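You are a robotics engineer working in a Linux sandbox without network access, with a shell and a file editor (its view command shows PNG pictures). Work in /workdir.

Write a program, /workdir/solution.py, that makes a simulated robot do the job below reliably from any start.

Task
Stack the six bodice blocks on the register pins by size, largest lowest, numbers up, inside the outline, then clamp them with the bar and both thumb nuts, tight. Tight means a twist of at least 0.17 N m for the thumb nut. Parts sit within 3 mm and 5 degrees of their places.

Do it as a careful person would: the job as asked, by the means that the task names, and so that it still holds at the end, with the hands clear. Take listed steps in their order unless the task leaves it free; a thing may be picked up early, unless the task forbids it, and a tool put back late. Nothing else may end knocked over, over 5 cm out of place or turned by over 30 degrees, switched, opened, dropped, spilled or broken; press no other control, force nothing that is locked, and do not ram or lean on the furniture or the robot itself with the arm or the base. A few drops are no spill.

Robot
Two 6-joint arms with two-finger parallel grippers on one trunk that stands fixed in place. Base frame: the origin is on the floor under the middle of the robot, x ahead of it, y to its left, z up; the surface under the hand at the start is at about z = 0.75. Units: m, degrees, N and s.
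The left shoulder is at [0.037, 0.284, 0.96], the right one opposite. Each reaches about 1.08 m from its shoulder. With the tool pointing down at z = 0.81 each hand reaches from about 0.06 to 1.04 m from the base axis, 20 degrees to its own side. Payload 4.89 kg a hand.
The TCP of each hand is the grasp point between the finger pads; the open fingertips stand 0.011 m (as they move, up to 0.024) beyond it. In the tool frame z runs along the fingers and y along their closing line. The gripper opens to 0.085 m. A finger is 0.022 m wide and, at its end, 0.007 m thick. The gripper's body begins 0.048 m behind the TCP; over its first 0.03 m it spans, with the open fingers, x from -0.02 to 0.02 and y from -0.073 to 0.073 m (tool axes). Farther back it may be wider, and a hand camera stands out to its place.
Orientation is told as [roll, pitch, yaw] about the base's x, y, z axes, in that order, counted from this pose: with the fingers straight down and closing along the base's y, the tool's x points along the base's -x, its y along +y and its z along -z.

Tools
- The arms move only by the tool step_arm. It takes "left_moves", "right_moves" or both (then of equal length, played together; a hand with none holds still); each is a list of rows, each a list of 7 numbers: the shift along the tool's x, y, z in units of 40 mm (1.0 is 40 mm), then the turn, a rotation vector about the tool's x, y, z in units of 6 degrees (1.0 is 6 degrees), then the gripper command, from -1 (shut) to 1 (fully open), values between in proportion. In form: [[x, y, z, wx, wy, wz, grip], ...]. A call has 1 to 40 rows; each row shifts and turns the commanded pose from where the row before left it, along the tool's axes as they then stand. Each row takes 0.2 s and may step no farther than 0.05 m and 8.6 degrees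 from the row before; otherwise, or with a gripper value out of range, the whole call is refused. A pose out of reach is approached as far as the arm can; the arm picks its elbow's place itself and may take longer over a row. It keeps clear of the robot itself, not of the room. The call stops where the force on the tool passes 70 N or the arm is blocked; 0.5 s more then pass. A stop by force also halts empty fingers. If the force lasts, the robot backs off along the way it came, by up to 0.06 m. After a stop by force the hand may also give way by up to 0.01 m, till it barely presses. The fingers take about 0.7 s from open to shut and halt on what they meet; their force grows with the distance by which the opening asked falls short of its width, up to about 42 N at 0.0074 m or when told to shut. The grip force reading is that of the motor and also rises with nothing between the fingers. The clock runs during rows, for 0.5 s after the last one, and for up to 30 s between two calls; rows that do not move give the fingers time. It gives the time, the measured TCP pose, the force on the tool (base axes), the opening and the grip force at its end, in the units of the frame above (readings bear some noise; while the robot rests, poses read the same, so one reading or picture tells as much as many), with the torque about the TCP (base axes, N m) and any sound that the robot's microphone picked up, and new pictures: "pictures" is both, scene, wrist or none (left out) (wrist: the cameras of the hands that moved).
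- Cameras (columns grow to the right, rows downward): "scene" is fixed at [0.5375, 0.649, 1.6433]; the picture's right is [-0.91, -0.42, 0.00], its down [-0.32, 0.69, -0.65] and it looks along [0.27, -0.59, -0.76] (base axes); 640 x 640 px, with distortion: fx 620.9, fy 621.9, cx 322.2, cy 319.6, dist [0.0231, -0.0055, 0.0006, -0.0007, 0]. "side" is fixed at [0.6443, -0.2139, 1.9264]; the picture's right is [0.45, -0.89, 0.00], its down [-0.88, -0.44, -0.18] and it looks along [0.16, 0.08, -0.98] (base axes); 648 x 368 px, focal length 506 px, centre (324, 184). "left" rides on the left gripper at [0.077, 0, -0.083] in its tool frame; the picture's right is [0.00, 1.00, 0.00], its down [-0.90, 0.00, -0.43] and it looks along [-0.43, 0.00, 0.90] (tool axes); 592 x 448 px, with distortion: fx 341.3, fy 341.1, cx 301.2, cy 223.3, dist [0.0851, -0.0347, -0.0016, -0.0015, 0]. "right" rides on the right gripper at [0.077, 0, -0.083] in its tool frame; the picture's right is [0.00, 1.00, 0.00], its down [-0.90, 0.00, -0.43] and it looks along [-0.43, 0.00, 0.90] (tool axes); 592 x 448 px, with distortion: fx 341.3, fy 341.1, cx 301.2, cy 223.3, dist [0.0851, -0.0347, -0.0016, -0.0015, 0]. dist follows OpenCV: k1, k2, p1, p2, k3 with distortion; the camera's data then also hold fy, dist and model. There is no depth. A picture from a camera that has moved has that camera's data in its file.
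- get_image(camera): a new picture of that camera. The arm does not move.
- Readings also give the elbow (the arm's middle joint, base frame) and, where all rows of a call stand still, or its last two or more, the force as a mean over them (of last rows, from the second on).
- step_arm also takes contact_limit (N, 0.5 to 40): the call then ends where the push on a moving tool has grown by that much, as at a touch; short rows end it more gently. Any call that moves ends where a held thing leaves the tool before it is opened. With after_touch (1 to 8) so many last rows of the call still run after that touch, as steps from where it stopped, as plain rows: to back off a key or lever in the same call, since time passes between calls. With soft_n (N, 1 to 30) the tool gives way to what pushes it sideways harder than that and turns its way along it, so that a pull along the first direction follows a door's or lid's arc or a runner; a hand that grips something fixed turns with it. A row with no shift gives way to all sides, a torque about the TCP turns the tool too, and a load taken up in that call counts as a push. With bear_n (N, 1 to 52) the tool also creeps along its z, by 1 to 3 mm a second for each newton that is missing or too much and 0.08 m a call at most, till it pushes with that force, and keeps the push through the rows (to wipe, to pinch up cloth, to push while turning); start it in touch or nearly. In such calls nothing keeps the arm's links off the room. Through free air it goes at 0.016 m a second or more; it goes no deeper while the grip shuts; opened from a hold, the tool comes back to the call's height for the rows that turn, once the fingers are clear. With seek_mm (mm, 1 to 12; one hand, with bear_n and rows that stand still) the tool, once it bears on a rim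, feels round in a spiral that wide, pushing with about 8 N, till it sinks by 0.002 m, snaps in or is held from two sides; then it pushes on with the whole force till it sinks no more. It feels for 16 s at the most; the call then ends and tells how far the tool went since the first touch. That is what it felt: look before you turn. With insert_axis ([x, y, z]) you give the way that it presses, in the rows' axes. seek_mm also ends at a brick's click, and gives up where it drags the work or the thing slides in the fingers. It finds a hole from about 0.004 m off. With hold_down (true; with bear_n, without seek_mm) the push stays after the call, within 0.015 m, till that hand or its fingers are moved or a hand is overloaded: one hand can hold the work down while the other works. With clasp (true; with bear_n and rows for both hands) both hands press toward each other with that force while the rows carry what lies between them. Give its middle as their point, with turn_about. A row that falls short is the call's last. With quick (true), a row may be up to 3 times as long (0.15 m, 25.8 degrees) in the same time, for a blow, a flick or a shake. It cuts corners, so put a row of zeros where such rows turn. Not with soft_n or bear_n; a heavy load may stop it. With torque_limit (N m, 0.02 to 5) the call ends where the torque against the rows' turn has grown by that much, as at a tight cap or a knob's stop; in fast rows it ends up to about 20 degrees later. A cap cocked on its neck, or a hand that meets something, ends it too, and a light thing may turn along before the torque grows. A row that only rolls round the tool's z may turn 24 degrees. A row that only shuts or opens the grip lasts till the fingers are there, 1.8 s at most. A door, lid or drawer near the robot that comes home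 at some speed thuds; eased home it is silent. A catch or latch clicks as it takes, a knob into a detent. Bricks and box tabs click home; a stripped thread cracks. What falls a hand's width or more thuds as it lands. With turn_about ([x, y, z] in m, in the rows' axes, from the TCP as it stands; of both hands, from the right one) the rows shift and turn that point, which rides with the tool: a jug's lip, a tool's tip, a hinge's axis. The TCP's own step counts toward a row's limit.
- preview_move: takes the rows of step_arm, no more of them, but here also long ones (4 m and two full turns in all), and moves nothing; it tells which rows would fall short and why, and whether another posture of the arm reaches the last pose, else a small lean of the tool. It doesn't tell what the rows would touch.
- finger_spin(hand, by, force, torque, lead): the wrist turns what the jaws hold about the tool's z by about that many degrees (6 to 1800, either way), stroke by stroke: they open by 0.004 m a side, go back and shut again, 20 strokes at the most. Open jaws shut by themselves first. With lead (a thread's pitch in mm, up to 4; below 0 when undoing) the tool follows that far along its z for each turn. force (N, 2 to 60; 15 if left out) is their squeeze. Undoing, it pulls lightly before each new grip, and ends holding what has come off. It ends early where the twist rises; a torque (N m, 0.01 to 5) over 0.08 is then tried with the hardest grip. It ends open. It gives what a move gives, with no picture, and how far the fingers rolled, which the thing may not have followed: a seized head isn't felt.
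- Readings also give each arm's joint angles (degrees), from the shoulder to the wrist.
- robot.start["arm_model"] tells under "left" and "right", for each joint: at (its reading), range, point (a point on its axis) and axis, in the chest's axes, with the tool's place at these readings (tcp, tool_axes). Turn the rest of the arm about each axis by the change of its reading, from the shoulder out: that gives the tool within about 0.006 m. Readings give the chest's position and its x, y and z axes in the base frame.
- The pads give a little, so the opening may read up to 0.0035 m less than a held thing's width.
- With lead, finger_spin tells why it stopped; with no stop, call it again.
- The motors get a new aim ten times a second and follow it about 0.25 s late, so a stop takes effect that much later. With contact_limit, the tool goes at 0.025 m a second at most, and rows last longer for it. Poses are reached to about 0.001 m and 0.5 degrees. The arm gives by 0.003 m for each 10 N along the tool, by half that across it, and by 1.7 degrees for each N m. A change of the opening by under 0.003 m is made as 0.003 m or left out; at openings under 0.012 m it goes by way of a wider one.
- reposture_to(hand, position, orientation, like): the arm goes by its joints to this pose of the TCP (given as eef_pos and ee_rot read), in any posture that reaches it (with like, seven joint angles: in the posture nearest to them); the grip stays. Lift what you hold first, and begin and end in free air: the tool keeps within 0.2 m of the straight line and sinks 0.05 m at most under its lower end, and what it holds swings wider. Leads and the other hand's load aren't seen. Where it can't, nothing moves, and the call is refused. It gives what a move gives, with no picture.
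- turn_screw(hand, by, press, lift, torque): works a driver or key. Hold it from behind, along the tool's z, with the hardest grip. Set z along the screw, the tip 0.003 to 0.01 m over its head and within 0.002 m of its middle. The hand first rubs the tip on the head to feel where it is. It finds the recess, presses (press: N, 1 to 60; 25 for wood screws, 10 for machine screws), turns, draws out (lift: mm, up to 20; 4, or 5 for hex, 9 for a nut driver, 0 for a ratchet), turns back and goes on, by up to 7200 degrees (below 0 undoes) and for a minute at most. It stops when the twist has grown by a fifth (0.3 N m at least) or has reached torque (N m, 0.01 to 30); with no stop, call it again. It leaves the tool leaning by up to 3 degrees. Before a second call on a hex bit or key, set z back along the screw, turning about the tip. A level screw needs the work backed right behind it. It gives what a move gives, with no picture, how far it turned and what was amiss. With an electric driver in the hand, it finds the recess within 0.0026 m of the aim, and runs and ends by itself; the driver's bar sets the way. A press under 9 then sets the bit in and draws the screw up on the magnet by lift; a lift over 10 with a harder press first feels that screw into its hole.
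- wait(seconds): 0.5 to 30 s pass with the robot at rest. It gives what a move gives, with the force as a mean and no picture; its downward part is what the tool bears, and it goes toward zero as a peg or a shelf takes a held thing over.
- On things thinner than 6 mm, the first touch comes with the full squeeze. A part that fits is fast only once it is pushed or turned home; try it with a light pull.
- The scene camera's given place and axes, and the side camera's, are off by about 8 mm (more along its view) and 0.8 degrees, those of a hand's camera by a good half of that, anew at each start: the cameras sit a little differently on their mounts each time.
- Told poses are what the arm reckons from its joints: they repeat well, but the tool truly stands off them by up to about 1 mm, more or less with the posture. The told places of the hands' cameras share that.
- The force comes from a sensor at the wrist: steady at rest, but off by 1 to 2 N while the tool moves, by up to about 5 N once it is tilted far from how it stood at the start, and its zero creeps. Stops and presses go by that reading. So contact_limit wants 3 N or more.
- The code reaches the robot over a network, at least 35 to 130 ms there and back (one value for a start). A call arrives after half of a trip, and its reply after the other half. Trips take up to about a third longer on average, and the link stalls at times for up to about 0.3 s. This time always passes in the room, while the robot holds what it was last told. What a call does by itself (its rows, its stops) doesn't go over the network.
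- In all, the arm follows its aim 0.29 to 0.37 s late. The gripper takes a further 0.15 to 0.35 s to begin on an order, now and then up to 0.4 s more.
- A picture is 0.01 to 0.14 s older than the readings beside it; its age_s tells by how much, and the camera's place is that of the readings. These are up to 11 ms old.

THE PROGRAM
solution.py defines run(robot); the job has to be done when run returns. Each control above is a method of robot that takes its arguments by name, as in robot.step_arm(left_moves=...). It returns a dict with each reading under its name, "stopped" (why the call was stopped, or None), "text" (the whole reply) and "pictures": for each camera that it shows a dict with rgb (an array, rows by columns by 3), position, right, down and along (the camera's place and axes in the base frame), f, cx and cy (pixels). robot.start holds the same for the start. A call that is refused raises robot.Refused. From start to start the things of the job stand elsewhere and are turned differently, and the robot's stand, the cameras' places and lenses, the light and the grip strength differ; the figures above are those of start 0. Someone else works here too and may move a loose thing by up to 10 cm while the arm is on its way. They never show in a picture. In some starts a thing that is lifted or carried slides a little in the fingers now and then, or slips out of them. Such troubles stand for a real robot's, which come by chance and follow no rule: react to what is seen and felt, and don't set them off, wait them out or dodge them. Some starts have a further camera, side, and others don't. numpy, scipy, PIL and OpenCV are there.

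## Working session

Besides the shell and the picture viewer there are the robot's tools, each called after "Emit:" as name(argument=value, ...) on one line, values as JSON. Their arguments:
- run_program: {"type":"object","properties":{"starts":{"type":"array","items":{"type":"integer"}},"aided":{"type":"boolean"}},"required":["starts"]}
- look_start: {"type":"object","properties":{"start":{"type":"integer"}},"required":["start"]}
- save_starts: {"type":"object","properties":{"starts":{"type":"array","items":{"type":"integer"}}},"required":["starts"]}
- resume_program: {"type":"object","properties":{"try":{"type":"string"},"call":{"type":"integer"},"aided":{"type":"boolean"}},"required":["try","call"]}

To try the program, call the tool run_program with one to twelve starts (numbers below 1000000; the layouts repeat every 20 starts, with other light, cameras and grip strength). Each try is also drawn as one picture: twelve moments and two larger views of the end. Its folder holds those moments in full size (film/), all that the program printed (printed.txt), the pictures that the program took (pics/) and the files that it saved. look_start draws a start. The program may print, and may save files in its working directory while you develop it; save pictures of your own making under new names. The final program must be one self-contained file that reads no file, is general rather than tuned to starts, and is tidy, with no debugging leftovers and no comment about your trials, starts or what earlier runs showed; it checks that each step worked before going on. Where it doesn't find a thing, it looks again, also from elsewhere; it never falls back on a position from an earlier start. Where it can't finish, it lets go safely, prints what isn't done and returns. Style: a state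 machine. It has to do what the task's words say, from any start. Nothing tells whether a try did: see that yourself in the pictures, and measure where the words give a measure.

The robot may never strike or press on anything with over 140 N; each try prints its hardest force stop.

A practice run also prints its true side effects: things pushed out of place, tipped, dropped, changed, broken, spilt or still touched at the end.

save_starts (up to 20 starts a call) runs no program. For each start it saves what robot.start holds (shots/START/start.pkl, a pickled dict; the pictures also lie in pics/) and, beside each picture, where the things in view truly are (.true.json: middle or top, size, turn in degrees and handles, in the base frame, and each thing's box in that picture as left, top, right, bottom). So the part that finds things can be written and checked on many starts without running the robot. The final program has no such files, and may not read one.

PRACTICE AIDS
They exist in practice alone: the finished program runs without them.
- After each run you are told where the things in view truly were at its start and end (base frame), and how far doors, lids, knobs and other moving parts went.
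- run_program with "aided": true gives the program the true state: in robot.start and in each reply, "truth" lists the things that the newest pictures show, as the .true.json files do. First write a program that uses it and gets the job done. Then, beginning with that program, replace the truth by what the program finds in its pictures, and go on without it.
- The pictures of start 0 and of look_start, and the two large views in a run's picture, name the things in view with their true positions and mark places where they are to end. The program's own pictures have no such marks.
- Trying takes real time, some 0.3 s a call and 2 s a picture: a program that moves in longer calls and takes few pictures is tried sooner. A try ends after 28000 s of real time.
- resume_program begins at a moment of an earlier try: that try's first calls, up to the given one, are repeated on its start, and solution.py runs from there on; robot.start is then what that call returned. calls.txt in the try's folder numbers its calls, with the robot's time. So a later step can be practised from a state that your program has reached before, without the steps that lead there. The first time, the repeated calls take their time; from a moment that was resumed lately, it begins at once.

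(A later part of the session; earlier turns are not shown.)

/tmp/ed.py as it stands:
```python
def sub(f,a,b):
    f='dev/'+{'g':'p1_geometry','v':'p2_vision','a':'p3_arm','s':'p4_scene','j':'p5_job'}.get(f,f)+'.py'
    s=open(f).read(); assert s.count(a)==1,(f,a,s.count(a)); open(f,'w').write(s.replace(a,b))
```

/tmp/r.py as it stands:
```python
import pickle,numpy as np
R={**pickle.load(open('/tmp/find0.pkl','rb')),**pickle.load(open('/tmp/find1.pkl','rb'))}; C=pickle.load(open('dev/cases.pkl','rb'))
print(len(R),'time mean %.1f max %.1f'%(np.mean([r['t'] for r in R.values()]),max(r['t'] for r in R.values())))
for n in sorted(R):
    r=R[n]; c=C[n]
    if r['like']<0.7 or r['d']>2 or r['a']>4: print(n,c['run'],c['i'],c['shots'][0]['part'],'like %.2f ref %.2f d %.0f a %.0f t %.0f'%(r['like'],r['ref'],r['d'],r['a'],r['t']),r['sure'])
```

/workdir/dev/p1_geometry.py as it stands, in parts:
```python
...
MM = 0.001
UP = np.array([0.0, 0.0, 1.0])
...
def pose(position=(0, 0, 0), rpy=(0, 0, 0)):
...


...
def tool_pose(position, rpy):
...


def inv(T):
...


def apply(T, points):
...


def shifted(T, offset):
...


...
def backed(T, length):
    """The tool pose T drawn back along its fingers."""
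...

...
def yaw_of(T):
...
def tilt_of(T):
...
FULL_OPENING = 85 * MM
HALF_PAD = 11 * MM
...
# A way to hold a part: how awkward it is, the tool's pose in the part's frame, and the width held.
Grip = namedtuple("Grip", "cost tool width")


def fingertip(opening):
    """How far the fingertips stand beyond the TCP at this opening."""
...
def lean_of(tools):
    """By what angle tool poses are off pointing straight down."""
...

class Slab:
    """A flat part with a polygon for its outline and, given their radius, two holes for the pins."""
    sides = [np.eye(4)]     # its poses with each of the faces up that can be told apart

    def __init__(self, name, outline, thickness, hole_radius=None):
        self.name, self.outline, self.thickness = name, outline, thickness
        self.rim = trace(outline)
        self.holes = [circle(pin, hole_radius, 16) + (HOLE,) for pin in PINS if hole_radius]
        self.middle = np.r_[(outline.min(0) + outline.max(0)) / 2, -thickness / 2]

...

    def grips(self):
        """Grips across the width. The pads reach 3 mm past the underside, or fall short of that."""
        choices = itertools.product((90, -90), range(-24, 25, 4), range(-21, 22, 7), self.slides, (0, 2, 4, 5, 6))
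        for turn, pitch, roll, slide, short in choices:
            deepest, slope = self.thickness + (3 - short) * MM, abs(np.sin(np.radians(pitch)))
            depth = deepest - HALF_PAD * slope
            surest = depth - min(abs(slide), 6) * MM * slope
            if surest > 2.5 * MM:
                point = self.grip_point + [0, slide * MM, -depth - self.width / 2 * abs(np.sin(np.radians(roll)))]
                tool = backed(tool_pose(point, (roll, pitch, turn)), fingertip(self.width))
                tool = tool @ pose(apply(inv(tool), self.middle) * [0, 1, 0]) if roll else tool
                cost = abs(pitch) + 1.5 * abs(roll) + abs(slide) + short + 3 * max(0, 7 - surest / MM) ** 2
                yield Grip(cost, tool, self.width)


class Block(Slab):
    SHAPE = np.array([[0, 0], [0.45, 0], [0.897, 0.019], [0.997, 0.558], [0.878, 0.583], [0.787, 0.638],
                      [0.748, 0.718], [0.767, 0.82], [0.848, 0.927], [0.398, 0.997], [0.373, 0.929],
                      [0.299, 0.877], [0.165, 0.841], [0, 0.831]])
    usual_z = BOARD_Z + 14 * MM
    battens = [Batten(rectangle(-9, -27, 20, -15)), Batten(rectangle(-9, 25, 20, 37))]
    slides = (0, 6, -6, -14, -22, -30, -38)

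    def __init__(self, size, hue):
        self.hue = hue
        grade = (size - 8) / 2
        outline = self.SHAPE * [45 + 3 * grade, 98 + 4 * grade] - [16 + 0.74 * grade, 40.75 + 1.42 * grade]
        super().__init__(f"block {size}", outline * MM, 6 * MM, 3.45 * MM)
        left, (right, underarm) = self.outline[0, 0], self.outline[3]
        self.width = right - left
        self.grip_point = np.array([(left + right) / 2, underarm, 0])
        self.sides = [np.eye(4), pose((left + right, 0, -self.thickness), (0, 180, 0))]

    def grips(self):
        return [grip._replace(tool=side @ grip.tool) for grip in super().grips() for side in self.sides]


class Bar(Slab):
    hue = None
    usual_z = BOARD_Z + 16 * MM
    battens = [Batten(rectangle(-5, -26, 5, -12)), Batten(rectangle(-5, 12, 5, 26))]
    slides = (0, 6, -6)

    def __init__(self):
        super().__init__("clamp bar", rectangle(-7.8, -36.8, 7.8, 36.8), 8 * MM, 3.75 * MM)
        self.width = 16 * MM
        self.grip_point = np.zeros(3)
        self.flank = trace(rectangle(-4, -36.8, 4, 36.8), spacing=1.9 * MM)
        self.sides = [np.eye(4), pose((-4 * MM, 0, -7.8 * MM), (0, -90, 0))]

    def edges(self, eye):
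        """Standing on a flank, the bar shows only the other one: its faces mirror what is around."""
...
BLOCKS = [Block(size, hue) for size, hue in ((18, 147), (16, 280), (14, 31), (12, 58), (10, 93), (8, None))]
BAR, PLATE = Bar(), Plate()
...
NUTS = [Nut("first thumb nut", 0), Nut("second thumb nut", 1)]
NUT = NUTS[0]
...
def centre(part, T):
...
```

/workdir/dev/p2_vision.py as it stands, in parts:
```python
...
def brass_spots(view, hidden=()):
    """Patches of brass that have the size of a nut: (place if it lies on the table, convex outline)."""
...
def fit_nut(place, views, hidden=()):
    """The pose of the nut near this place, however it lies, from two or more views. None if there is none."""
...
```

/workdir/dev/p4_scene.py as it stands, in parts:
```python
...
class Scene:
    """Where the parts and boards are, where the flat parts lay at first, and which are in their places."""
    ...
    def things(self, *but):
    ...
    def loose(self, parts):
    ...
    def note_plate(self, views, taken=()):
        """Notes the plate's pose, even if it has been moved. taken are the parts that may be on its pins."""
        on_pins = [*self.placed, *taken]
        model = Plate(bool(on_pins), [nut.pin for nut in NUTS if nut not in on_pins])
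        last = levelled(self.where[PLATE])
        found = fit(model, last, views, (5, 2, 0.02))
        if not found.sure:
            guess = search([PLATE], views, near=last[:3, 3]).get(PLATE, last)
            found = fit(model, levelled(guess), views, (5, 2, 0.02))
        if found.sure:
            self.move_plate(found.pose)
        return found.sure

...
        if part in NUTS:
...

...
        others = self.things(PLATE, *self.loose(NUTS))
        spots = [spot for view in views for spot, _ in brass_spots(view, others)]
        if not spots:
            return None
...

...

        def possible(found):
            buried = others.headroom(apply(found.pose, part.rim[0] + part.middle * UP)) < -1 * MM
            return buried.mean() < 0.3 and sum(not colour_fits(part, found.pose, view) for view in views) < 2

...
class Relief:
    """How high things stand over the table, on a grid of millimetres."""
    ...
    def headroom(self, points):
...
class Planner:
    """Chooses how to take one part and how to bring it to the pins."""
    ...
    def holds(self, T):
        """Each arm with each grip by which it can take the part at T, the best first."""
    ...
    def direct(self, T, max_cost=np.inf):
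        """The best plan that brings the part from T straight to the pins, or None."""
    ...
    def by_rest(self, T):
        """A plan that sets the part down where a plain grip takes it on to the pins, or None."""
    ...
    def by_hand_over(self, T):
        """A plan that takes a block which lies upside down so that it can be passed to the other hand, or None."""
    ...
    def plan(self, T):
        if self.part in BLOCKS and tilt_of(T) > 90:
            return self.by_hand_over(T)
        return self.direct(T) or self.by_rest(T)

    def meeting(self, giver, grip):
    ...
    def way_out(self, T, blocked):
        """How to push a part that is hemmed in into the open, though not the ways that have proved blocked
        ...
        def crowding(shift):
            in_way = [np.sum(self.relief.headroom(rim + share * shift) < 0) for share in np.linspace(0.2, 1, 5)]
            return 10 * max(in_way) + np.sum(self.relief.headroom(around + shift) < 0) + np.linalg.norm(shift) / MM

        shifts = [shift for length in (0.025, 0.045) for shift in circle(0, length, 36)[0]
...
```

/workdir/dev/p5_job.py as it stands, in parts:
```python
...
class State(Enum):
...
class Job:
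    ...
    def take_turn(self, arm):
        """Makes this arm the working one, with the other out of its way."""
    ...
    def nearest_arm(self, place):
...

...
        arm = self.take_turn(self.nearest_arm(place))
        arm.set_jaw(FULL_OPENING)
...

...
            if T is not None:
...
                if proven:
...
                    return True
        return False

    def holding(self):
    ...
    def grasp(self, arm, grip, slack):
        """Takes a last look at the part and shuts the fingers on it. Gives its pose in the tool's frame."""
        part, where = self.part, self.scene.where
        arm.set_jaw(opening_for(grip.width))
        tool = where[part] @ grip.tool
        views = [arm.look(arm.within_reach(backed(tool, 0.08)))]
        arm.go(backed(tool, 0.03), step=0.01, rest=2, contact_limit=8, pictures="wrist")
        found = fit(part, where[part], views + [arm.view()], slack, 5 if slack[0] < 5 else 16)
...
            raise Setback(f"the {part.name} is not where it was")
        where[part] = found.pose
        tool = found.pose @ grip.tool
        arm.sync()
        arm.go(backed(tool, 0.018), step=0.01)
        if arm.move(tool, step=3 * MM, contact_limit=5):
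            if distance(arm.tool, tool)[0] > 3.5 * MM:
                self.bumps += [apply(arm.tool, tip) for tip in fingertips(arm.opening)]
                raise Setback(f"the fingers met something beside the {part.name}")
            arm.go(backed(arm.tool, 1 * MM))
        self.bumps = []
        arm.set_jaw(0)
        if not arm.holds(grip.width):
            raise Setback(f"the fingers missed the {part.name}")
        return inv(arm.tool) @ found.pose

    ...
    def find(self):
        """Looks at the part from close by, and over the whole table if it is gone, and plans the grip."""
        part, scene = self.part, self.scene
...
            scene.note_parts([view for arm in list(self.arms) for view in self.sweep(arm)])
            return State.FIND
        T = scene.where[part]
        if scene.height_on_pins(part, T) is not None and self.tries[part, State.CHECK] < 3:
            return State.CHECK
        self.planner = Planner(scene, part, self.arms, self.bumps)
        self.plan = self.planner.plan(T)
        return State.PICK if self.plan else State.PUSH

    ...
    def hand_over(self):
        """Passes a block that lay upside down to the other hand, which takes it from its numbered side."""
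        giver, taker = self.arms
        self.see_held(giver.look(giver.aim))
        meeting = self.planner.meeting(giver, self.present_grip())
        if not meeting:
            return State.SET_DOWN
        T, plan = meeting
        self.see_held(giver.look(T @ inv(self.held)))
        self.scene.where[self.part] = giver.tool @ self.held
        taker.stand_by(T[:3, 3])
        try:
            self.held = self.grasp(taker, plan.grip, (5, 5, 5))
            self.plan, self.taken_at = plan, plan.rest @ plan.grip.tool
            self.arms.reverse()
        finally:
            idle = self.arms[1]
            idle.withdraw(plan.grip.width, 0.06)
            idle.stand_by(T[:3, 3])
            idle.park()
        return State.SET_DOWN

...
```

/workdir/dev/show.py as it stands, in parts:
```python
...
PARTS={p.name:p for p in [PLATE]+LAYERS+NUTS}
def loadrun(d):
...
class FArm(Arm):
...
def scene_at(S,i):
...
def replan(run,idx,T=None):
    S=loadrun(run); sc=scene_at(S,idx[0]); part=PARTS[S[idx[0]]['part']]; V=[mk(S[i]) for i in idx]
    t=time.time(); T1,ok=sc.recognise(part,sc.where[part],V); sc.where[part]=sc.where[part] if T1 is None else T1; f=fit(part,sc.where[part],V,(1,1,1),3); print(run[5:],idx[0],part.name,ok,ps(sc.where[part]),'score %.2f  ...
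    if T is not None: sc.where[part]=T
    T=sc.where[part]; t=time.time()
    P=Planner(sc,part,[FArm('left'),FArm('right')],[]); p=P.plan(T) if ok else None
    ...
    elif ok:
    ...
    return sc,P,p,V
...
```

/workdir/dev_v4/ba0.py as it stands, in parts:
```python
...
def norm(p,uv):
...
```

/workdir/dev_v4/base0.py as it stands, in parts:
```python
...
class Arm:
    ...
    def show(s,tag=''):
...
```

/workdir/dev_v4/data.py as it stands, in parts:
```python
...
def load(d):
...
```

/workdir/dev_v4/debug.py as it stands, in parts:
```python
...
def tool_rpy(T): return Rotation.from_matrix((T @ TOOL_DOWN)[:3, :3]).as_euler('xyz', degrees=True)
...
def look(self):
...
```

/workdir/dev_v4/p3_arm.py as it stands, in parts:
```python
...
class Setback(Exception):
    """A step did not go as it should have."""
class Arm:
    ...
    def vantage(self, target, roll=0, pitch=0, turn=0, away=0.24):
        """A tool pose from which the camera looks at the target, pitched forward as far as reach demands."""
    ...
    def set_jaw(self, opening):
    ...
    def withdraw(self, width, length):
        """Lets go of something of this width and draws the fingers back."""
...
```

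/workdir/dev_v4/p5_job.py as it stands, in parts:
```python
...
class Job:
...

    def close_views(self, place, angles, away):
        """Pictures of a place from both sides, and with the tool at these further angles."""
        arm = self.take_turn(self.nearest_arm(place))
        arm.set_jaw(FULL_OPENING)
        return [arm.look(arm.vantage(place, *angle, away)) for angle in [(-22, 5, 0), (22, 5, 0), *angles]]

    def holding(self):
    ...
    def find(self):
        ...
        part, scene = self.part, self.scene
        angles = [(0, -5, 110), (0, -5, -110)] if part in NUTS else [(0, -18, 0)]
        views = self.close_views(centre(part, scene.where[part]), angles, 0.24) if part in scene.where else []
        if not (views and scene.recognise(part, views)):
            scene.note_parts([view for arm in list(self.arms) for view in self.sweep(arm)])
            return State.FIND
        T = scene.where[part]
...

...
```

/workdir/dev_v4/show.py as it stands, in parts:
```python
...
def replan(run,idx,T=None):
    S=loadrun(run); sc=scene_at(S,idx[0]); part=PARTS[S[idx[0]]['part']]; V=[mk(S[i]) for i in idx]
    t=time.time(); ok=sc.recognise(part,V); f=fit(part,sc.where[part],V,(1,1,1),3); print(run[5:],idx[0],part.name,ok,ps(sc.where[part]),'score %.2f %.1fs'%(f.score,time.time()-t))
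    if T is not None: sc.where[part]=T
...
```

```bash
cd /workdir && cat > /tmp/e6.py <<'EOF'
exec(open('/tmp/ed.py').read())
s=open('dev/p4_scene.py').read()
a=s.index('    def recognise(self'); b=s.index('''        def possible(found):''')
new='''    def recognise(self, part, last, views):
        """The likeliest pose of a loose part near the pose last, however it lies, and whether the views prove it."""
        if part in NUTS:
            found = self.find_nut(last, views)
            return (found.pose, found.support > 0.45) if found else (None, False)
        found = self.find_layer(part, last, views)
        return (found.pose, found.likeness > 0.63) if found and found.likeness > 0.4 else (None, False)

    def find_nut(self, last, views):
        others = self.things(PLATE, *self.loose(NUTS))
        spots = [spot for view in views for spot, _ in brass_spots(view, others)]
        if not spots:
            return None
        return fit_nut(min(spots, key=lambda spot: np.linalg.norm(spot - centre(NUT, last))), views, others)

    def find_layer(self, part, last, views):
        others = Relief(last[:3, 3], self.things(part))

'''
s=s[:a]+new+s[b:]
s=s.replace('buried = stack.headroom','buried = others.headroom')
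open('dev/p4_scene.py','w').write(s)
sub('j','''    def close_views(self, place, angles, away):
        """Pictures of a place from both sides, and with the tool at these further angles."""
        arm = self.take_turn(self.nearest_arm(place))
        arm.set_jaw(FULL_OPENING)
        return [arm.look(arm.vantage(place, *angle, away)) for angle in [(-22, 5, 0), (22, 5, 0), *angles]]
''','''    def close_views(self, place, angles, away, turn=0):
        """Pictures of a place from two sides, and with the tool at these further angles."""
        arm = self.take_turn(self.nearest_arm(place))
        arm.set_jaw(FULL_OPENING)
        return [arm.look(arm.vantage(place, *angle, away)) for angle in [(-22, 5, turn), (22, 5, turn), *angles]]

    def look_for(self, part):
        """Looks for a loose part at its last place, and again from other sides at what may be the part."""
        T = self.scene.where.get(part)
        for turn in (0, 60 * (-1) ** self.tries[part, State.FIND]):
            if T is not None:
                angles = [(0, -5, 110), (0, -5, -110)] if part in NUTS else [(0, -18, turn)]
                T, proven = self.scene.recognise(part, T, self.close_views(centre(part, T), angles, 0.24, turn))
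                if proven:
                    self.scene.where[part] = T
                    return True
        return False
''')
sub('j','''        angles = [(0, -5, 110), (0, -5, -110)] if part in NUTS else [(0, -18, 0)]
        views = self.close_views(centre(part, scene.where[part]), angles, 0.24) if part in scene.where else []
        if not (views and scene.recognise(part, views)):
''','''        if not self.look_for(part):
''')
sub('j','''        if not found.sure:
            raise Setback(f"the {part.name} is not where it was")''','''        if not (found.sure or found.likeness > 0.58):
            raise Setback(f"the {part.name} is not where it was")''')
sub('show',"ok=sc.recognise(part,V);","T1,ok=sc.recognise(part,sc.where[part],V); sc.where[part]=sc.where[part] if T1 is None else T1;")
EOF
python3 /tmp/e6.py; sed -i 's/f=sc.find_layer(part,V)/f=sc.find_layer(part,sc.where[part],V)/' dev/t_find.py dev/t_false.py
export OMP_NUM_THREADS=1 OPENBLAS_NUM_THREADS=1; (timeout 575 python3 dev/t_find.py 0 & timeout 575 python3 dev/t_find.py 1; wait); python3 /tmp/r.py
```

```text
160 time mean 5.2 max 10.6
26 027_start202 151 clamp bar like 0.80 ref 0.73 d 1 a 7 t 5 True
41 027_start205 140 block 8 like 0.39 ref 0.23 d 121 a 21 t 9 False
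71 028_start209 79 block 12 like 0.91 ref 0.40 d 32 a 46 t 6 True
90 028_start218 79 block 12 like 0.69 ref 0.69 d 0 a 0 t 8 True
120 031_start201 301 clamp bar like 0.68 ref 0.53 d 37 a 59 t 6 True
121 031_start201 316 clamp bar like 0.67 ref 0.59 d 26 a 57 t 6 True
122 031_start201 331 clamp bar like 0.65 ref 0.65 d 0 a 1 t 8 True
123 031_start201 376 clamp bar like 0.67 ref 0.67 d 0 a 2 t 7 True
124 031_start201 421 clamp bar like 0.65 ref 0.59 d 31 a 56 t 5 True
130 031_start206 31 block 18 like 0.68 ref 0.60 d 1 a 3 t 8 True
136 031_start206 69 block 16 like 0.70 ref 0.69 d 0 a 0 t 6 True
143 031_start206 165 block 8 like 0.70 ref 0.70 d 0 a 0 t 8 True
144 031_start206 180 block 8 like 0.66 ref 0.30 d 8 a 1 t 7 True
145 031_start206 195 block 8 like 0.69 ref 0.31 d 9 a 1 t 8 True
146 031_start206 240 block 8 like 0.69 ref 0.69 d 0 a 0 t 8 True
147 031_start206 285 block 8 like 0.67 ref 0.38 d 11 a 9 t 7 True
```

```bash
cd /workdir && cat > dev/t_plan.py <<'EOF'
import sys; sel=eval(sys.argv[1]) if len(sys.argv)>1 else None; sys.argv=sys.argv[:1]; exec(open('dev/show.py').read())
import os
C=pickle.load(open('dev/cases.pkl','rb'))
if not os.path.exists('dev/scenes.pkl'):
    R={**pickle.load(open('/tmp/find0.pkl','rb')),**pickle.load(open('/tmp/find1.pkl','rb'))}; out={}; cache={}
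    for n,c in enumerate(C):
        if n==41: continue
        if c['run'] not in cache:
            S=loadrun('runs/'+c['run']); sc=scene_at(S,c['i']); cache={c['run']:({p.name:T for p,T in sc.homes.items()},sc.boards)}
        s=c['shots'][0]; out[n]=dict(run=c['run'],i=c['i'],part=s['part'],where={**s['where'],s['part']:R[n]['T']},placed=s['placed'],homes=cache[c['run']][0],boards=cache[c['run']][1])
    pickle.dump(out,open('dev/scenes.pkl','wb'))
SC=pickle.load(open('dev/scenes.pkl','rb'))
def scene_of(n):
    d=SC[n]; sc=Scene(); sc.where={PARTS[k]:T for k,T in d['where'].items()}; sc.homes={PARTS[k]:T for k,T in d['homes'].items()}; sc.boards=d['boards']; sc.placed=[PARTS[k] for k in d['placed']]
    return sc,PARTS[d['part']]
if __name__=='__main__' and sel!='lib':
    cnt=Counter()
    for n in sel or SC:
        sc,part=scene_of(n); T=sc.where[part]; t=time.time(); P=Planner(sc,part,[FArm('left'),FArm('right')],[]); p=P.plan(T)
        kind='push' if not p else 'rest' if p.rest is not None else 'over' if tilt_of(T)>90 and part is not BAR else 'direct'; cnt[kind]+=1
        if kind=='push' or sel:
            L=inv(sc.where[PLATE])@T; c=centre(part,L)
            print(n,SC[n]['run'],SC[n]['i'],part.name,kind,'in plate',(c*1000).round(),'yaw %.0f tilt %.0f'%(yaw_of(L),tilt_of(T)),'%.1fs'%(time.time()-t), p and (round(p.grip.cost),tool_rpy(p.grip.tool).round()))
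    print(cnt)
EOF
python3 dev/t_plan.py
```

```text
1 025_start146 61 block 12 push in plate [52. 55.  6.] yaw -147 tilt 173 0.2s None
2 025_start146 76 block 12 push in plate [53. 54.  7.] yaw -147 tilt 173 0.0s None
3 025_start146 91 block 12 push in plate [53. 55.  7.] yaw -147 tilt 173 0.0s None
4 025_start146 136 block 12 push in plate [53. 54.  6.] yaw -147 tilt 173 0.0s None
5 025_start146 181 block 12 push in plate [52. 55.  7.] yaw -147 tilt 173 0.0s None
7 027_start200 31 block 18 push in plate [-84.  15.  -2.] yaw 4 tilt 21 0.0s None
8 027_start200 34 block 18 push in plate [-84.  26.  -3.] yaw 4 tilt 21 0.0s None
9 027_start200 37 block 18 push in plate [-86.  55.  -2.] yaw 4 tilt 20 0.0s None
14 027_start200 107 block 10 push in plate [-45.  27.   3.] yaw -8 tilt 0 0.0s None
18 027_start202 31 block 18 push in plate [-86.  36.   5.] yaw -22 tilt 15 0.0s None
30 027_start205 31 block 18 push in plate [-69.  30.   2.] yaw 3 tilt 8 0.0s None
32 027_start205 49 block 16 push in plate [81. 33.  0.] yaw 7 tilt 29 0.0s None
33 027_start205 52 block 16 push in plate [81. 33.  0.] yaw 7 tilt 29 0.0s None
34 027_start205 55 block 16 push in plate [81. 33.  1.] yaw 7 tilt 29 0.0s None
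35 027_start205 64 block 16 push in plate [81. 33.  1.] yaw 6 tilt 29 0.0s None
36 027_start205 82 block 14 push in plate [-51.  25.   3.] yaw -10 tilt 1 0.0s None
49 027_start214 76 block 14 push in plate [-47.  -0.   4.] yaw -13 tilt 0 0.0s None
58 028_start207 106 block 12 push in plate [194.  -7.   4.] yaw 11 tilt 13 0.1s None
61 028_start207 145 block 8 push in plate [82. 30. -0.] yaw 5 tilt 35 0.0s None
62 028_start207 148 block 8 push in plate [85. 47. -1.] yaw -0 tilt 30 0.0s None
63 028_start207 151 block 8 push in plate [86. 52. -1.] yaw 1 tilt 29 0.0s None
64 028_start207 160 block 8 push in plate [87. 39. -2.] yaw 1 tilt 28 0.0s None
67 028_start209 31 block 18 push in plate [-53.  12.   4.] yaw 1 tilt 22 0.0s None
72 028_start209 84 block 12 push in plate [291.  -1.  -4.] yaw 15 tilt 0 0.0s None
73 028_start209 87 block 12 push in plate [291.  -1.  -4.] yaw 15 tilt 0 0.0s None
74 028_start209 96 block 12 push in plate [291.  -1.  -4.] yaw 15 tilt 0 0.0s None
75 028_start209 105 block 12 push in plate [291.  -4.  -4.] yaw 15 tilt 1 0.0s None
83 028_start215 129 block 8 push in plate [-43. -15.   3.] yaw -8 tilt 0 0.0s None
87 028_start218 46 block 16 push in plate [77. 36.  2.] yaw 3 tilt 33 0.0s None
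93 028_start218 114 block 8 push in plate [83. 30. -2.] yaw 3 tilt 33 0.0s None
94 028_start218 117 block 8 push in plate [85. 51. -2.] yaw 0 tilt 30 0.0s None
95 028_start218 120 block 8 push in plate [86. 63. -2.] yaw 3 tilt 29 0.0s None
96 028_start218 165 block 8 push in plate [86. 64. -2.] yaw 3 tilt 29 0.0s None
97 028_start218 186 block 8 push in plate [87. 76. -2.] yaw -1 tilt 28 0.0s None
98 028_start218 246 clamp bar push in plate [89. 17. -8.] yaw -180 tilt 87 0.0s None
99 028_start218 261 clamp bar push in plate [88. 17. -7.] yaw -6 tilt 95 0.0s None
100 028_start218 276 clamp bar push in plate [89. 17. -8.] yaw -176 tilt 84 0.0s None
101 028_start218 321 clamp bar push in plate [88. 16. -6.] yaw -1 tilt 98 0.0s None
102 028_start218 366 clamp bar push in plate [89. 17. -8.] yaw -174 tilt 86 0.0s None
103 031_start201 31 block 18 push in plate [-101.   25.   -2.] yaw 11 tilt 22 0.1s None
104 031_start201 46 block 18 push in plate [-101.   26.   -3.] yaw 11 tilt 21 0.0s None
105 031_start201 49 block 18 push in plate [-94.  27.  -4.] yaw 15 tilt 20 0.0s None
106 031_start201 70 block 18 push in plate [-86.  24.  -4.] yaw 7 tilt 17 0.0s None
107 031_start201 115 block 18 push in plate [-86.  24.  -5.] yaw 7 tilt 16 0.0s None
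110 031_start201 177 block 14 push in plate [-63.  40.  -1.] yaw 4 tilt 26 0.0s None
111 031_start201 180 block 14 push in plate [-65.  61.  -2.] yaw 0 tilt 26 0.0s None
112 031_start201 183 block 14 push in plate [-69.  81.  -3.] yaw 0 tilt 23 0.0s None
126 031_start203 36 block 18 push in plate [-57.  31.   3.] yaw -3 tilt 28 0.0s None
127 031_start203 39 block 18 push in plate [-56.  45.   3.] yaw -0 tilt 34 0.0s None
128 031_start203 72 block 18 push in plate [-55.  57.   4.] yaw -1 tilt 33 0.0s None
129 031_start203 117 block 18 push in plate [-56.  57.   4.] yaw -1 tilt 34 0.0s None
130 031_start206 31 block 18 push in plate [-85.  67.  -4.] yaw 4 tilt 14 0.0s None
133 031_start206 54 block 16 push in plate [110.  27.  -2.] yaw 9 tilt 13 0.0s None
134 031_start206 57 block 16 push in plate [110.  27.  -2.] yaw 9 tilt 14 0.0s None
135 031_start206 60 block 16 push in plate [109.  29.  -3.] yaw 4 tilt 0 0.0s None
148 031_start217 31 block 18 push in plate [-93.  20.  -4.] yaw -7 tilt 17 0.0s None
149 031_start217 34 block 18 push in plate [-86.  12.  -6.] yaw -7 tilt 11 0.0s None
150 031_start217 37 block 18 push in plate [-124.   -2.    1.] yaw 7 tilt 12 0.3s None
152 031_start217 70 block 14 push in plate [-91.  23.  -7.] yaw 2 tilt 14 0.0s None
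153 031_start217 73 block 14 push in plate [-87.  -2.  -7.] yaw 10 tilt 12 0.0s None
154 031_start217 76 block 14 push in plate [-87.  -2.  -7.] yaw 10 tilt 12 0.0s None
155 031_start217 98 block 12 push in plate [-72. -21.  -3.] yaw 176 tilt 158 0.0s None
156 031_start217 101 block 12 push in plate [-66.  -7.  -2.] yaw 175 tilt 154 0.0s None
157 031_start217 116 block 12 push in plate [-67.  -7.  -2.] yaw 175 tilt 154 0.0s None
158 031_start217 137 block 12 push in plate [-73. -29.  -3.] yaw 175 tilt 158 0.0s None
159 031_start217 146 block 12 push in plate [-74. -48.  -3.] yaw 175 tilt 158 0.0s None
Counter({'direct': 84, 'push': 66, 'over': 9})
```

```bash
cd /workdir && cp dev/p1_geometry.py /tmp/p1_before.py && cat > /tmp/e7.py <<'EOF'
exec(open('/tmp/ed.py').read())
sub('g','''class Slab:
''','''# Where the pads can span a flat part: the points on its edge that they meet, by how many millimetres they
# may slide along from there, and how awkward that is.
Span = namedtuple("Span", "left right slides cost")


class Slab:
''')
s=open('dev/p1_geometry.py').read()
a=s.index('''    def grips(self):
        """Grips across the width.'''); b=s.index('class Block(Slab)')
new='''    def grips(self):
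        """Grips across the spans. The pads reach 3 mm past the underside, or fall short of that."""
        for span, turn, pitch, roll in itertools.product(self.spans, (90, -90), range(-24, 25, 4), range(-21, 22, 7)):
            across = np.subtract(span.right, span.left)
            frame = pose([*(span.left + across / 2), 0], (0, 0, np.degrees(np.arctan2(across[1], across[0]))))
            width, slope = np.linalg.norm(across), abs(np.sin(np.radians(pitch)))
            for slide, short in itertools.product(span.slides, (0, 2, 4, 5, 6)):
                depth = self.thickness + (3 - short) * MM - HALF_PAD * slope
                surest = depth - min(abs(slide), 6) * MM * slope
                if surest > 2.5 * MM:
                    point = [0, slide * MM, -depth - width / 2 * abs(np.sin(np.radians(roll)))]
                    tool = backed(tool_pose(point, (roll, pitch, turn)), fingertip(width))
                    tool = tool @ pose(apply(inv(tool), self.middle * UP) * [0, 1, 0]) if roll else tool
                    cost = abs(pitch) + 1.5 * abs(roll) + abs(slide) + short + 3 * max(0, 7 - surest / MM) ** 2
                    yield Grip(span.cost + cost, frame @ tool, width)


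'''
open('dev/p1_geometry.py','w').write(s[:a]+new+s[b:])
sub('g','''    slides = (0, 6, -6, -14, -22, -30, -38)
''','')
sub('g','''        left, (right, underarm) = self.outline[0, 0], self.outline[3]
        self.width = right - left
        self.grip_point = np.array([(left + right) / 2, underarm, 0])
        self.sides = [np.eye(4), pose((left + right, 0, -self.thickness), (0, 180, 0))]
''','''        self.sides = [np.eye(4), pose((2 * self.middle[0], 0, -self.thickness), (0, 180, 0))]
        bust, chest, shoulder = self.outline[0] + np.ptp(self.outline, axis=0) * [
            [(0, 0.56), (1, 0.56)], [(0, 0.75), (0.79, 0.75)], [(0.398, 1), (0.85, 0.93)]]
        self.spans = [Span(*bust, (0, 6, -6, -14, -22, -30, -38), 0), Span(*chest, (0,), 35),
                      Span(*shoulder, (0, 3), 60)]
''')
sub('g','''    slides = (0, 6, -6)

''','''    spans = [Span((-8 * MM, 0), (8 * MM, 0), (0, 6, -6), 0)]

''')
sub('g','''        self.width = 16 * MM
        self.grip_point = np.zeros(3)
''','')
EOF
python3 /tmp/e7.py; grep -n "\.width\b" dev/p*.py | grep -v "grip\.width\|grips\[i\]\.width" ; python3 dev/t_plan.py
```

```text
dev/p1_geometry.py:366:            tool = tool_pose(self.middle, (0, pitch, 0)) @ pose((aside * MM, 0, beyond * MM - fingertip(self.width)))
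dev/p1_geometry.py:368:            missed = np.sum((abs(x) > HALF_PAD - 1.5 * MM) | (z > fingertip(self.width) - 0.5 * MM))
dev/p1_geometry.py:372:                yield from (Grip(cost, turn @ tool, self.width) for turn in turns)
dev/p4_scene.py:218:        lying = [pose([*spot[:2], BOARD_Z + part.width / 2], (0, 90, turn)) @ pose(-part.middle, (0, 0, spin))
dev/p5_job.py:401:        arm.set_jaw(opening_for(nut.width))
dev/p5_job.py:402:        tool = backed(tool_pose(top - 9 * MM * UP, (0, 0, arm.heading_to(top))), fingertip(nut.width))
7 027_start200 31 block 18 push in plate [-84.  15.  -2.] yaw 4 tilt 21 0.0s None
8 027_start200 34 block 18 push in plate [-84.  26.  -3.] yaw 4 tilt 21 0.1s None
49 027_start214 76 block 14 push in plate [-47.  -0.   4.] yaw -13 tilt 0 0.0s None
61 028_start207 145 block 8 push in plate [82. 30. -0.] yaw 5 tilt 35 0.0s None
83 028_start215 129 block 8 push in plate [-43. -15.   3.] yaw -8 tilt 0 0.0s None
93 028_start218 114 block 8 push in plate [83. 30. -2.] yaw 3 tilt 33 0.0s None
98 028_start218 246 clamp bar push in plate [89. 17. -8.] yaw -180 tilt 87 0.0s None
99 028_start218 261 clamp bar push in plate [88. 17. -7.] yaw -6 tilt 95 0.0s None
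100 028_start218 276 clamp bar push in plate [89. 17. -8.] yaw -176 tilt 84 0.0s None
101 028_start218 321 clamp bar push in plate [88. 16. -6.] yaw -1 tilt 98 0.0s None
102 028_start218 366 clamp bar push in plate [89. 17. -8.] yaw -174 tilt 86 0.0s None
107 031_start201 115 block 18 push in plate [-86.  24.  -5.] yaw 7 tilt 16 0.0s None
149 031_start217 34 block 18 push in plate [-86.  12.  -6.] yaw -7 tilt 11 0.0s None
150 031_start217 37 block 18 push in plate [-124.   -2.    1.] yaw 7 tilt 12 0.2s None
Counter({'direct': 126, 'over': 19, 'push': 14})
```

```bash
cd /workdir && cat > /tmp/e8.py <<'EOF'
exec(open('/tmp/ed.py').read())
sub('g','''        self.spans = [Span(*bust, (0, 6, -6, -14, -22, -30, -38), 0), Span(*chest, (0,), 35),
                      Span(*shoulder, (0, 3), 60)]
''','''        self.spans = [Span(*bust, (0, 6, -6, -14, -22, -30, -38), 0), Span(*chest, (0,), 30),
                      Span(*shoulder, (-1, 2), AWKWARD)]
''')
sub('g','''Grip = namedtuple("Grip", "cost tool width")
''','''Grip = namedtuple("Grip", "cost tool width")
AWKWARD = 60
''')
sub('s','''        if self.part in BLOCKS and tilt_of(T) > 90:
            return self.by_hand_over(T)
        return self.direct(T) or self.by_rest(T)
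''','''        if self.part not in BLOCKS:
            return self.direct(T) or self.by_rest(T)
        if tilt_of(T) > 90:
            return self.by_hand_over(T)
        return self.direct(T, AWKWARD) or self.by_rest(T) or self.direct(T)
''')
sub('s','''            return 10 * max(in_way) + np.sum(self.relief.headroom(around + shift) < 0) + np.linalg.norm(shift) / MM
''','''            hemmed_in = np.sum(self.relief.headroom(around + shift) < 0) + 100 * (not any(self.holds(shifted(T, shift))))
            return 10 * max(in_way) + hemmed_in + np.linalg.norm(shift) / MM
''')
sub('j','idle.withdraw(plan.grip.width, 0.06)','idle.withdraw(idle.opening, 0.06)')
EOF
python3 /tmp/e8.py; cat > /tmp/tp.py <<'EOF'
import sys; sys.argv=['x',"'lib'"]; exec(open('dev/t_plan.py').read())
cnt=Counter()
for n in SC:
    sc,part=scene_of(n); T=sc.where[part]; t=time.time(); P=Planner(sc,part,[FArm('left'),FArm('right')],[]); p=P.plan(T)
    kind='push' if not p else 'rest' if p.rest is not None else 'over' if tilt_of(T)>90 and part is not BAR else 'direct'
    span='' if not p or part is BAR else ['bust','chest','shoulder'][int(np.argmin([abs(np.linalg.norm(s.right-s.left)-p.grip.width) for s in part.spans]))]
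    cnt[kind,span]+=1
    if kind=='push':
        w=P.way_out(T,[]); print(n,SC[n]['run'],SC[n]['i'],part.name,'push',w and ((w[3]*1000).round(),(w[3]@sc.where[PLATE][:3,:3]*1000).round(),bool(P.plan(shifted(T,w[3])))),'%.1fs'%(time.time()-t))
    elif span in('chest','shoulder') or kind=='rest': print(n,SC[n]['run'],SC[n]['i'],part.name,kind,span,'tilt %.0f cost %.0f'%(tilt_of(T),p.grip.cost),tool_rpy(p.grip.tool).round(),'lean %.0f'%lean_of(T@p.grip.tool),'%.1fs'%(time.time()-t))
print(cnt)
EOF
python3 /tmp/tp.py
```

```text
1 025_start146 61 block 12 over shoulder tilt 173 cost 69 [180.  -8. -72.] lean 12 0.4s
2 025_start146 76 block 12 over shoulder tilt 173 cost 69 [180.  -8. -72.] lean 12 0.2s
3 025_start146 91 block 12 over shoulder tilt 173 cost 69 [180.  -8. -72.] lean 12 0.2s
4 025_start146 136 block 12 over shoulder tilt 173 cost 69 [180.  -8. -72.] lean 12 0.1s
5 025_start146 181 block 12 over shoulder tilt 173 cost 69 [180.  -8. -72.] lean 12 0.1s
6 025_start151 71 block 10 direct chest tilt 17 cost 46 [ 0.  0. 90.] lean 17 0.4s
7 027_start200 31 block 18 push (array([45.,  0.,  0.]), array([-3., 45.,  0.]), True) 1.7s
8 027_start200 34 block 18 push (array([45.,  0.,  0.]), array([-3., 45.,  0.]), True) 1.3s
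9 027_start200 37 block 18 rest chest tilt 20 cost 67 [-14.   0.  90.] lean 6 0.1s
14 027_start200 107 block 10 rest shoulder tilt 0 cost 94 [   0.    0. -108.] lean 0 0.0s
18 027_start202 31 block 18 rest chest tilt 15 cost 67 [ 14.   0. -90.] lean 4 0.0s
30 027_start205 31 block 18 rest shoulder tilt 8 cost 69 [ 0.  4. 73.] lean 8 0.1s
32 027_start205 49 block 16 rest shoulder tilt 29 cost 69 [ 0. -4. 73.] lean 28 0.1s
33 027_start205 52 block 16 rest shoulder tilt 29 cost 80 [   7.    8. -107.] lean 21 0.1s
34 027_start205 55 block 16 rest shoulder tilt 29 cost 69 [ 0. -4. 73.] lean 28 0.1s
35 027_start205 64 block 16 rest shoulder tilt 29 cost 74 [-7.  0. 73.] lean 22 0.1s
36 027_start205 82 block 14 rest shoulder tilt 1 cost 95 [ 0.  4. 72.] lean 4 0.1s
49 027_start214 76 block 14 push (array([44., -8.,  0.]), array([ -5., -45.,  -0.]), True) 3.5s
53 028_start207 31 block 18 direct chest tilt 11 cost 46 [ 0.  0. 90.] lean 11 0.0s
56 028_start207 76 block 14 direct chest tilt 14 cost 38 [ 0.  4. 90.] lean 15 0.0s
58 028_start207 106 block 12 rest shoulder tilt 13 cost 63 [   0.    0. -108.] lean 13 0.1s
61 028_start207 145 block 8 push (array([23.,  9.,  0.]), array([-9., 23.,  0.]), True) 0.6s
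62 028_start207 148 block 8 rest shoulder tilt 30 cost 95 [  14.   12. -109.] lean 15 0.0s
63 028_start207 151 block 8 direct chest tilt 29 cost 42 [-7.  0. 90.] lean 22 0.0s
64 028_start207 160 block 8 rest shoulder tilt 28 cost 99 [-14.   0.  71.] lean 16 0.1s
67 028_start209 31 block 18 rest shoulder tilt 22 cost 61 [   0.    0. -107.] lean 22 0.0s
71 028_start209 79 block 12 rest chest tilt 23 cost 61 [  0.   4. -90.] lean 23 0.0s
72 028_start209 84 block 12 rest shoulder tilt 0 cost 77 [ 0.  0. 72.] lean 0 0.0s
73 028_start209 87 block 12 rest shoulder tilt 0 cost 93 [ 0.  0. 72.] lean 0 0.0s
74 028_start209 96 block 12 rest shoulder tilt 0 cost 93 [ 0.  0. 72.] lean 0 0.0s
75 028_start209 105 block 12 rest shoulder tilt 1 cost 77 [   0.    0. -108.] lean 1 0.0s
83 028_start215 129 block 8 push (array([44., -8.,  0.]), array([ -4., -45.,  -0.]), True) 1.5s
87 028_start218 46 block 16 rest shoulder tilt 33 cost 90 [-14.  -8.  73.] lean 17 0.0s
92 028_start218 99 block 10 rest bust tilt 1 cost 62 [ 0.  0. 90.] lean 1 0.0s
93 028_start218 114 block 8 push (array([23.,  9.,  0.]), array([-9., 23., -0.]), True) 0.5s
94 028_start218 117 block 8 rest shoulder tilt 30 cost 100 [-14.  -8.  71.] lean 14 0.0s
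95 028_start218 120 block 8 rest chest tilt 29 cost 48 [-7.  4. 90.] lean 22 0.0s
96 028_start218 165 block 8 rest chest tilt 29 cost 56 [  7.   0. -90.] lean 22 0.0s
97 028_start218 186 block 8 direct chest tilt 28 cost 59 [-14.  -4.  90.] lean 14 0.0s
98 028_start218 246 clamp bar push (array([-23.,   9.,   0.]), array([ -9., -23.,  -0.]), True) 0.2s
99 028_start218 261 clamp bar push (array([25.,  0.,  0.]), array([-0., 25.,  0.]), False) 0.3s
100 028_start218 276 clamp bar push (array([25.,  0.,  0.]), array([-0., 25.,  0.]), False) 0.3s
101 028_start218 321 clamp bar push (array([25.,  4.,  0.]), array([-4., 25.,  0.]), False) 0.4s
102 028_start218 366 clamp bar push (array([23.,  9.,  0.]), array([-9., 23.,  0.]), True) 0.6s
103 031_start201 31 block 18 rest chest tilt 22 cost 61 [ 0.  4. 90.] lean 22 0.0s
104 031_start201 46 block 18 rest chest tilt 21 cost 84 [ 0.  0. 90.] lean 21 0.0s
105 031_start201 49 block 18 rest shoulder tilt 20 cost 93 [-0. -4. 73.] lean 19 0.0s
106 031_start201 70 block 18 rest shoulder tilt 17 cost 125 [-7. -4. 73.] lean 9 0.0s
107 031_start201 115 block 18 push (array([25.,  0.,  0.]), array([-3., 25.,  0.]), True) 1.4s
108 031_start201 157 block 16 direct chest tilt 11 cost 46 [ 0.  0. 90.] lean 11 0.0s
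110 031_start201 177 block 14 rest shoulder tilt 26 cost 63 [   0.    0. -108.] lean 26 0.0s
111 031_start201 180 block 14 rest shoulder tilt 26 cost 61 [   0.    0. -108.] lean 26 0.0s
112 031_start201 183 block 14 rest shoulder tilt 23 cost 66 [   0.    4. -108.] lean 24 0.0s
116 031_start201 254 block 10 direct chest tilt 14 cost 32 [ 0.  0. 90.] lean 14 0.0s
126 031_start203 36 block 18 rest shoulder tilt 28 cost 61 [   0.    0. -107.] lean 28 0.0s
127 031_start203 39 block 18 rest shoulder tilt 34 cost 61 [   0.    0. -107.] lean 34 0.0s
128 031_start203 72 block 18 rest shoulder tilt 33 cost 61 [   0.    0. -107.] lean 33 0.0s
129 031_start203 117 block 18 rest shoulder tilt 34 cost 61 [   0.    0. -107.] lean 34 0.0s
130 031_start206 31 block 18 rest shoulder tilt 14 cost 69 [-0. -4. 73.] lean 13 0.0s
133 031_start206 54 block 16 rest shoulder tilt 13 cost 69 [ 0. -4. 73.] lean 15 0.1s
134 031_start206 57 block 16 rest shoulder tilt 14 cost 69 [ 0. -4. 73.] lean 15 0.1s
135 031_start206 60 block 16 rest shoulder tilt 0 cost 93 [   0.    4. -107.] lean 4 0.0s
141 031_start206 144 block 10 direct chest tilt 16 cost 32 [ 0.  0. 90.] lean 16 0.0s
143 031_start206 165 block 8 rest chest tilt 32 cost 38 [ 0.  4. 90.] lean 32 0.1s
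144 031_start206 180 block 8 rest chest tilt 32 cost 38 [ 0.  4. 90.] lean 32 0.1s
145 031_start206 195 block 8 rest chest tilt 32 cost 46 [  0.   0. -90.] lean 32 0.1s
146 031_start206 240 block 8 rest chest tilt 32 cost 38 [ 0.  4. 90.] lean 32 0.1s
147 031_start206 285 block 8 rest chest tilt 32 cost 46 [  0.   0. -90.] lean 32 0.1s
148 031_start217 31 block 18 rest chest tilt 17 cost 71 [-7. -4. 90.] lean 9 0.1s
149 031_start217 34 block 18 push (array([45.,  0.,  0.]), array([-2., 45.,  0.]), True) 0.7s
150 031_start217 37 block 18 push (array([-25.,   0.,   0.]), array([  1., -25.,  -0.]), True) 4.2s
151 031_start217 55 block 16 direct chest tilt 9 cost 46 [ 0.  0. 90.] lean 9 0.0s
152 031_start217 70 block 14 rest chest tilt 14 cost 92 [-7. -4. 90.] lean 8 0.1s
153 031_start217 73 block 14 direct chest tilt 12 cost 46 [ 0.  0. 90.] lean 12 0.0s
154 031_start217 76 block 14 rest chest tilt 12 cost 61 [ 0.  4. 90.] lean 12 0.1s
155 031_start217 98 block 12 over shoulder tilt 158 cost 70 [180.   4. -72.] lean 21 0.1s
156 031_start217 101 block 12 over shoulder tilt 154 cost 62 [180.   0. -72.] lean 26 0.1s
157 031_start217 116 block 12 over shoulder tilt 154 cost 63 [180.   0. -72.] lean 26 0.1s
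158 031_start217 137 block 12 over shoulder tilt 158 cost 64 [180.   0. -72.] lean 22 0.1s
159 031_start217 146 block 12 over shoulder tilt 158 cost 63 [180.   0. -72.] lean 22 0.1s
Counter({('direct', 'bust'): 56, ('rest', 'shoulder'): 30, ('rest', 'chest'): 15, ('push', ''): 14, ('direct', ''): 14, ('over', 'shoulder'): 10, ('direct', 'chest'): 10, ('over', 'bust'): 9, ('rest', 'bust'): 1})
```

```bash
cd /workdir && grep -n -B1 "\[36, 37, 38\]" runs/031_start203/log.txt | head -3; grep -n -B1 "\[98, 99, 100\]" runs/031_start217/log.txt | head -3; python3 dev/resume.py runs/031_start203 36 "block 18"
```

```text
37-FIND block 18 #62 t157
38:    best_fit block 18 [36, 37, 38] sup 0.14 h 0.04 w 0.06 vis 1.00 [733.1 196.5 772.6] yaw -98.7 tilt 1.8 d [-0.1 -0.1 -0.1  0.4  0.1 -0.2]
39:    best_fit block 18 [36, 37, 38] sup 0.67 h 0.62 w 0.59 vis 1.00 [740.6 212.1 766.3] yaw -91.4 tilt 27.7 d [-0.8  0.8  1.2 -5.1  0.4 -0.3]
180-FIND block 12 #268 t619
181:    best_fit block 12 [98, 99, 100] sup 0.15 h 0.15 w 0.14 vis 1.00 [672.2 238.3 773.2] yaw -102.0 tilt 2.2 d [ 1.  -0.3 -0.4 -0.7  0.8 -0.1]
182:    best_fit block 12 [98, 99, 100] sup 0.80 h 0.74 w 0.73 vis 1.00 [645.7 261.  762. ] yaw 83.6 tilt 157.9 d [  0.1  -0.6   0.3 -14.6   0.2  -0.6]
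1851 solution.py
```

Emit:
resume_program(try="runs/031_start203", call=62)

```text
start 203: the program ran to its end; ended at 271 s after 49 calls; force stops 0; side effects: none; picture: runs/032_start203/film.png
truly, at the start (base frame, m): register plate middle [0.725, 0.135, 0.785], turned -89.0 degrees; bodice block middle [0.723, 0.368, 0.77], turned -94.0 degrees; bodice block middle [0.729, 0.0, 0.77], turned -92.0 degrees; bodice block middle [0.721, 0.28, 0.77], turned -90.0 degrees; bodice block middle [0.727, -0.184, 0.77], turned -91.0 degrees; bodice block middle [0.721, 0.465, 0.77], turned -89.0 degrees; bodice block middle [0.726, -0.088, 0.77], turned -87.0 degrees; clamp bar middle [0.615, 0.331, 0.771], turned -1.0 degrees; thumb nut middle [0.618, 0.018, 0.766], turned 165.0 degrees; thumb nut middle [0.584, -0.06, 0.76], turned -51.0 degrees; binding reel middle [0.741, -0.346, 0.786], turned 0.0 degrees; binding reel middle [0.741, -0.4, 0.786], turned 0.0 degrees; binding reel middle [0.741, -0.292, 0.786], turned 0.0 degrees; top rail middle [0.638, -0.375, 0.772], turned -90.0 degrees; binding reel middle [0.741, -0.454, 0.786], turned 0.0 degrees; reel parts board middle [0.698, -0.4, 0.758], turned -90.0 degrees
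truly, at the end (base frame, m): register plate middle [0.725, 0.135, 0.785], turned -89.0 degrees; bodice block middle [0.733, 0.135, 0.769], turned -88.0 degrees; bodice block middle [0.729, 0.0, 0.77], turned -92.0 degrees; bodice block middle [0.721, 0.28, 0.77], turned -90.0 degrees; bodice block middle [0.727, -0.184, 0.77], turned -91.0 degrees; bodice block middle [0.721, 0.465, 0.77], turned -89.0 degrees; bodice block middle [0.726, -0.088, 0.77], turned -87.0 degrees; clamp bar middle [0.615, 0.331, 0.771], turned -1.0 degrees; thumb nut middle [0.618, 0.018, 0.766], turned 165.0 degrees; thumb nut middle [0.584, -0.06, 0.76], turned -51.0 degrees; nut parts board middle [0.698, -0.092, 0.758], turned -90.0 degrees; bar parts board middle [0.691, 0.37, 0.758], turned -91.0 degrees; end knob middle [0.638, -0.518, 0.769], turned -90.0 degrees; top rail middle [0.638, -0.375, 0.772], turned -90.0 degrees; binding reel middle [0.741, -0.508, 0.786], turned 0.0 degrees; binding reel middle [0.741, -0.454, 0.786], turned 0.0 degrees
Not done: the block 16 is not in place; the block 14 is not in place; the block 12 is not in place; the block 10 is not in place; the block 8 is not in place; the clamp bar is not in place; the first thumb nut is not in place; the second thumb nut is not in place; the first thumb nut is not tight; the second thumb nut is not tight
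```

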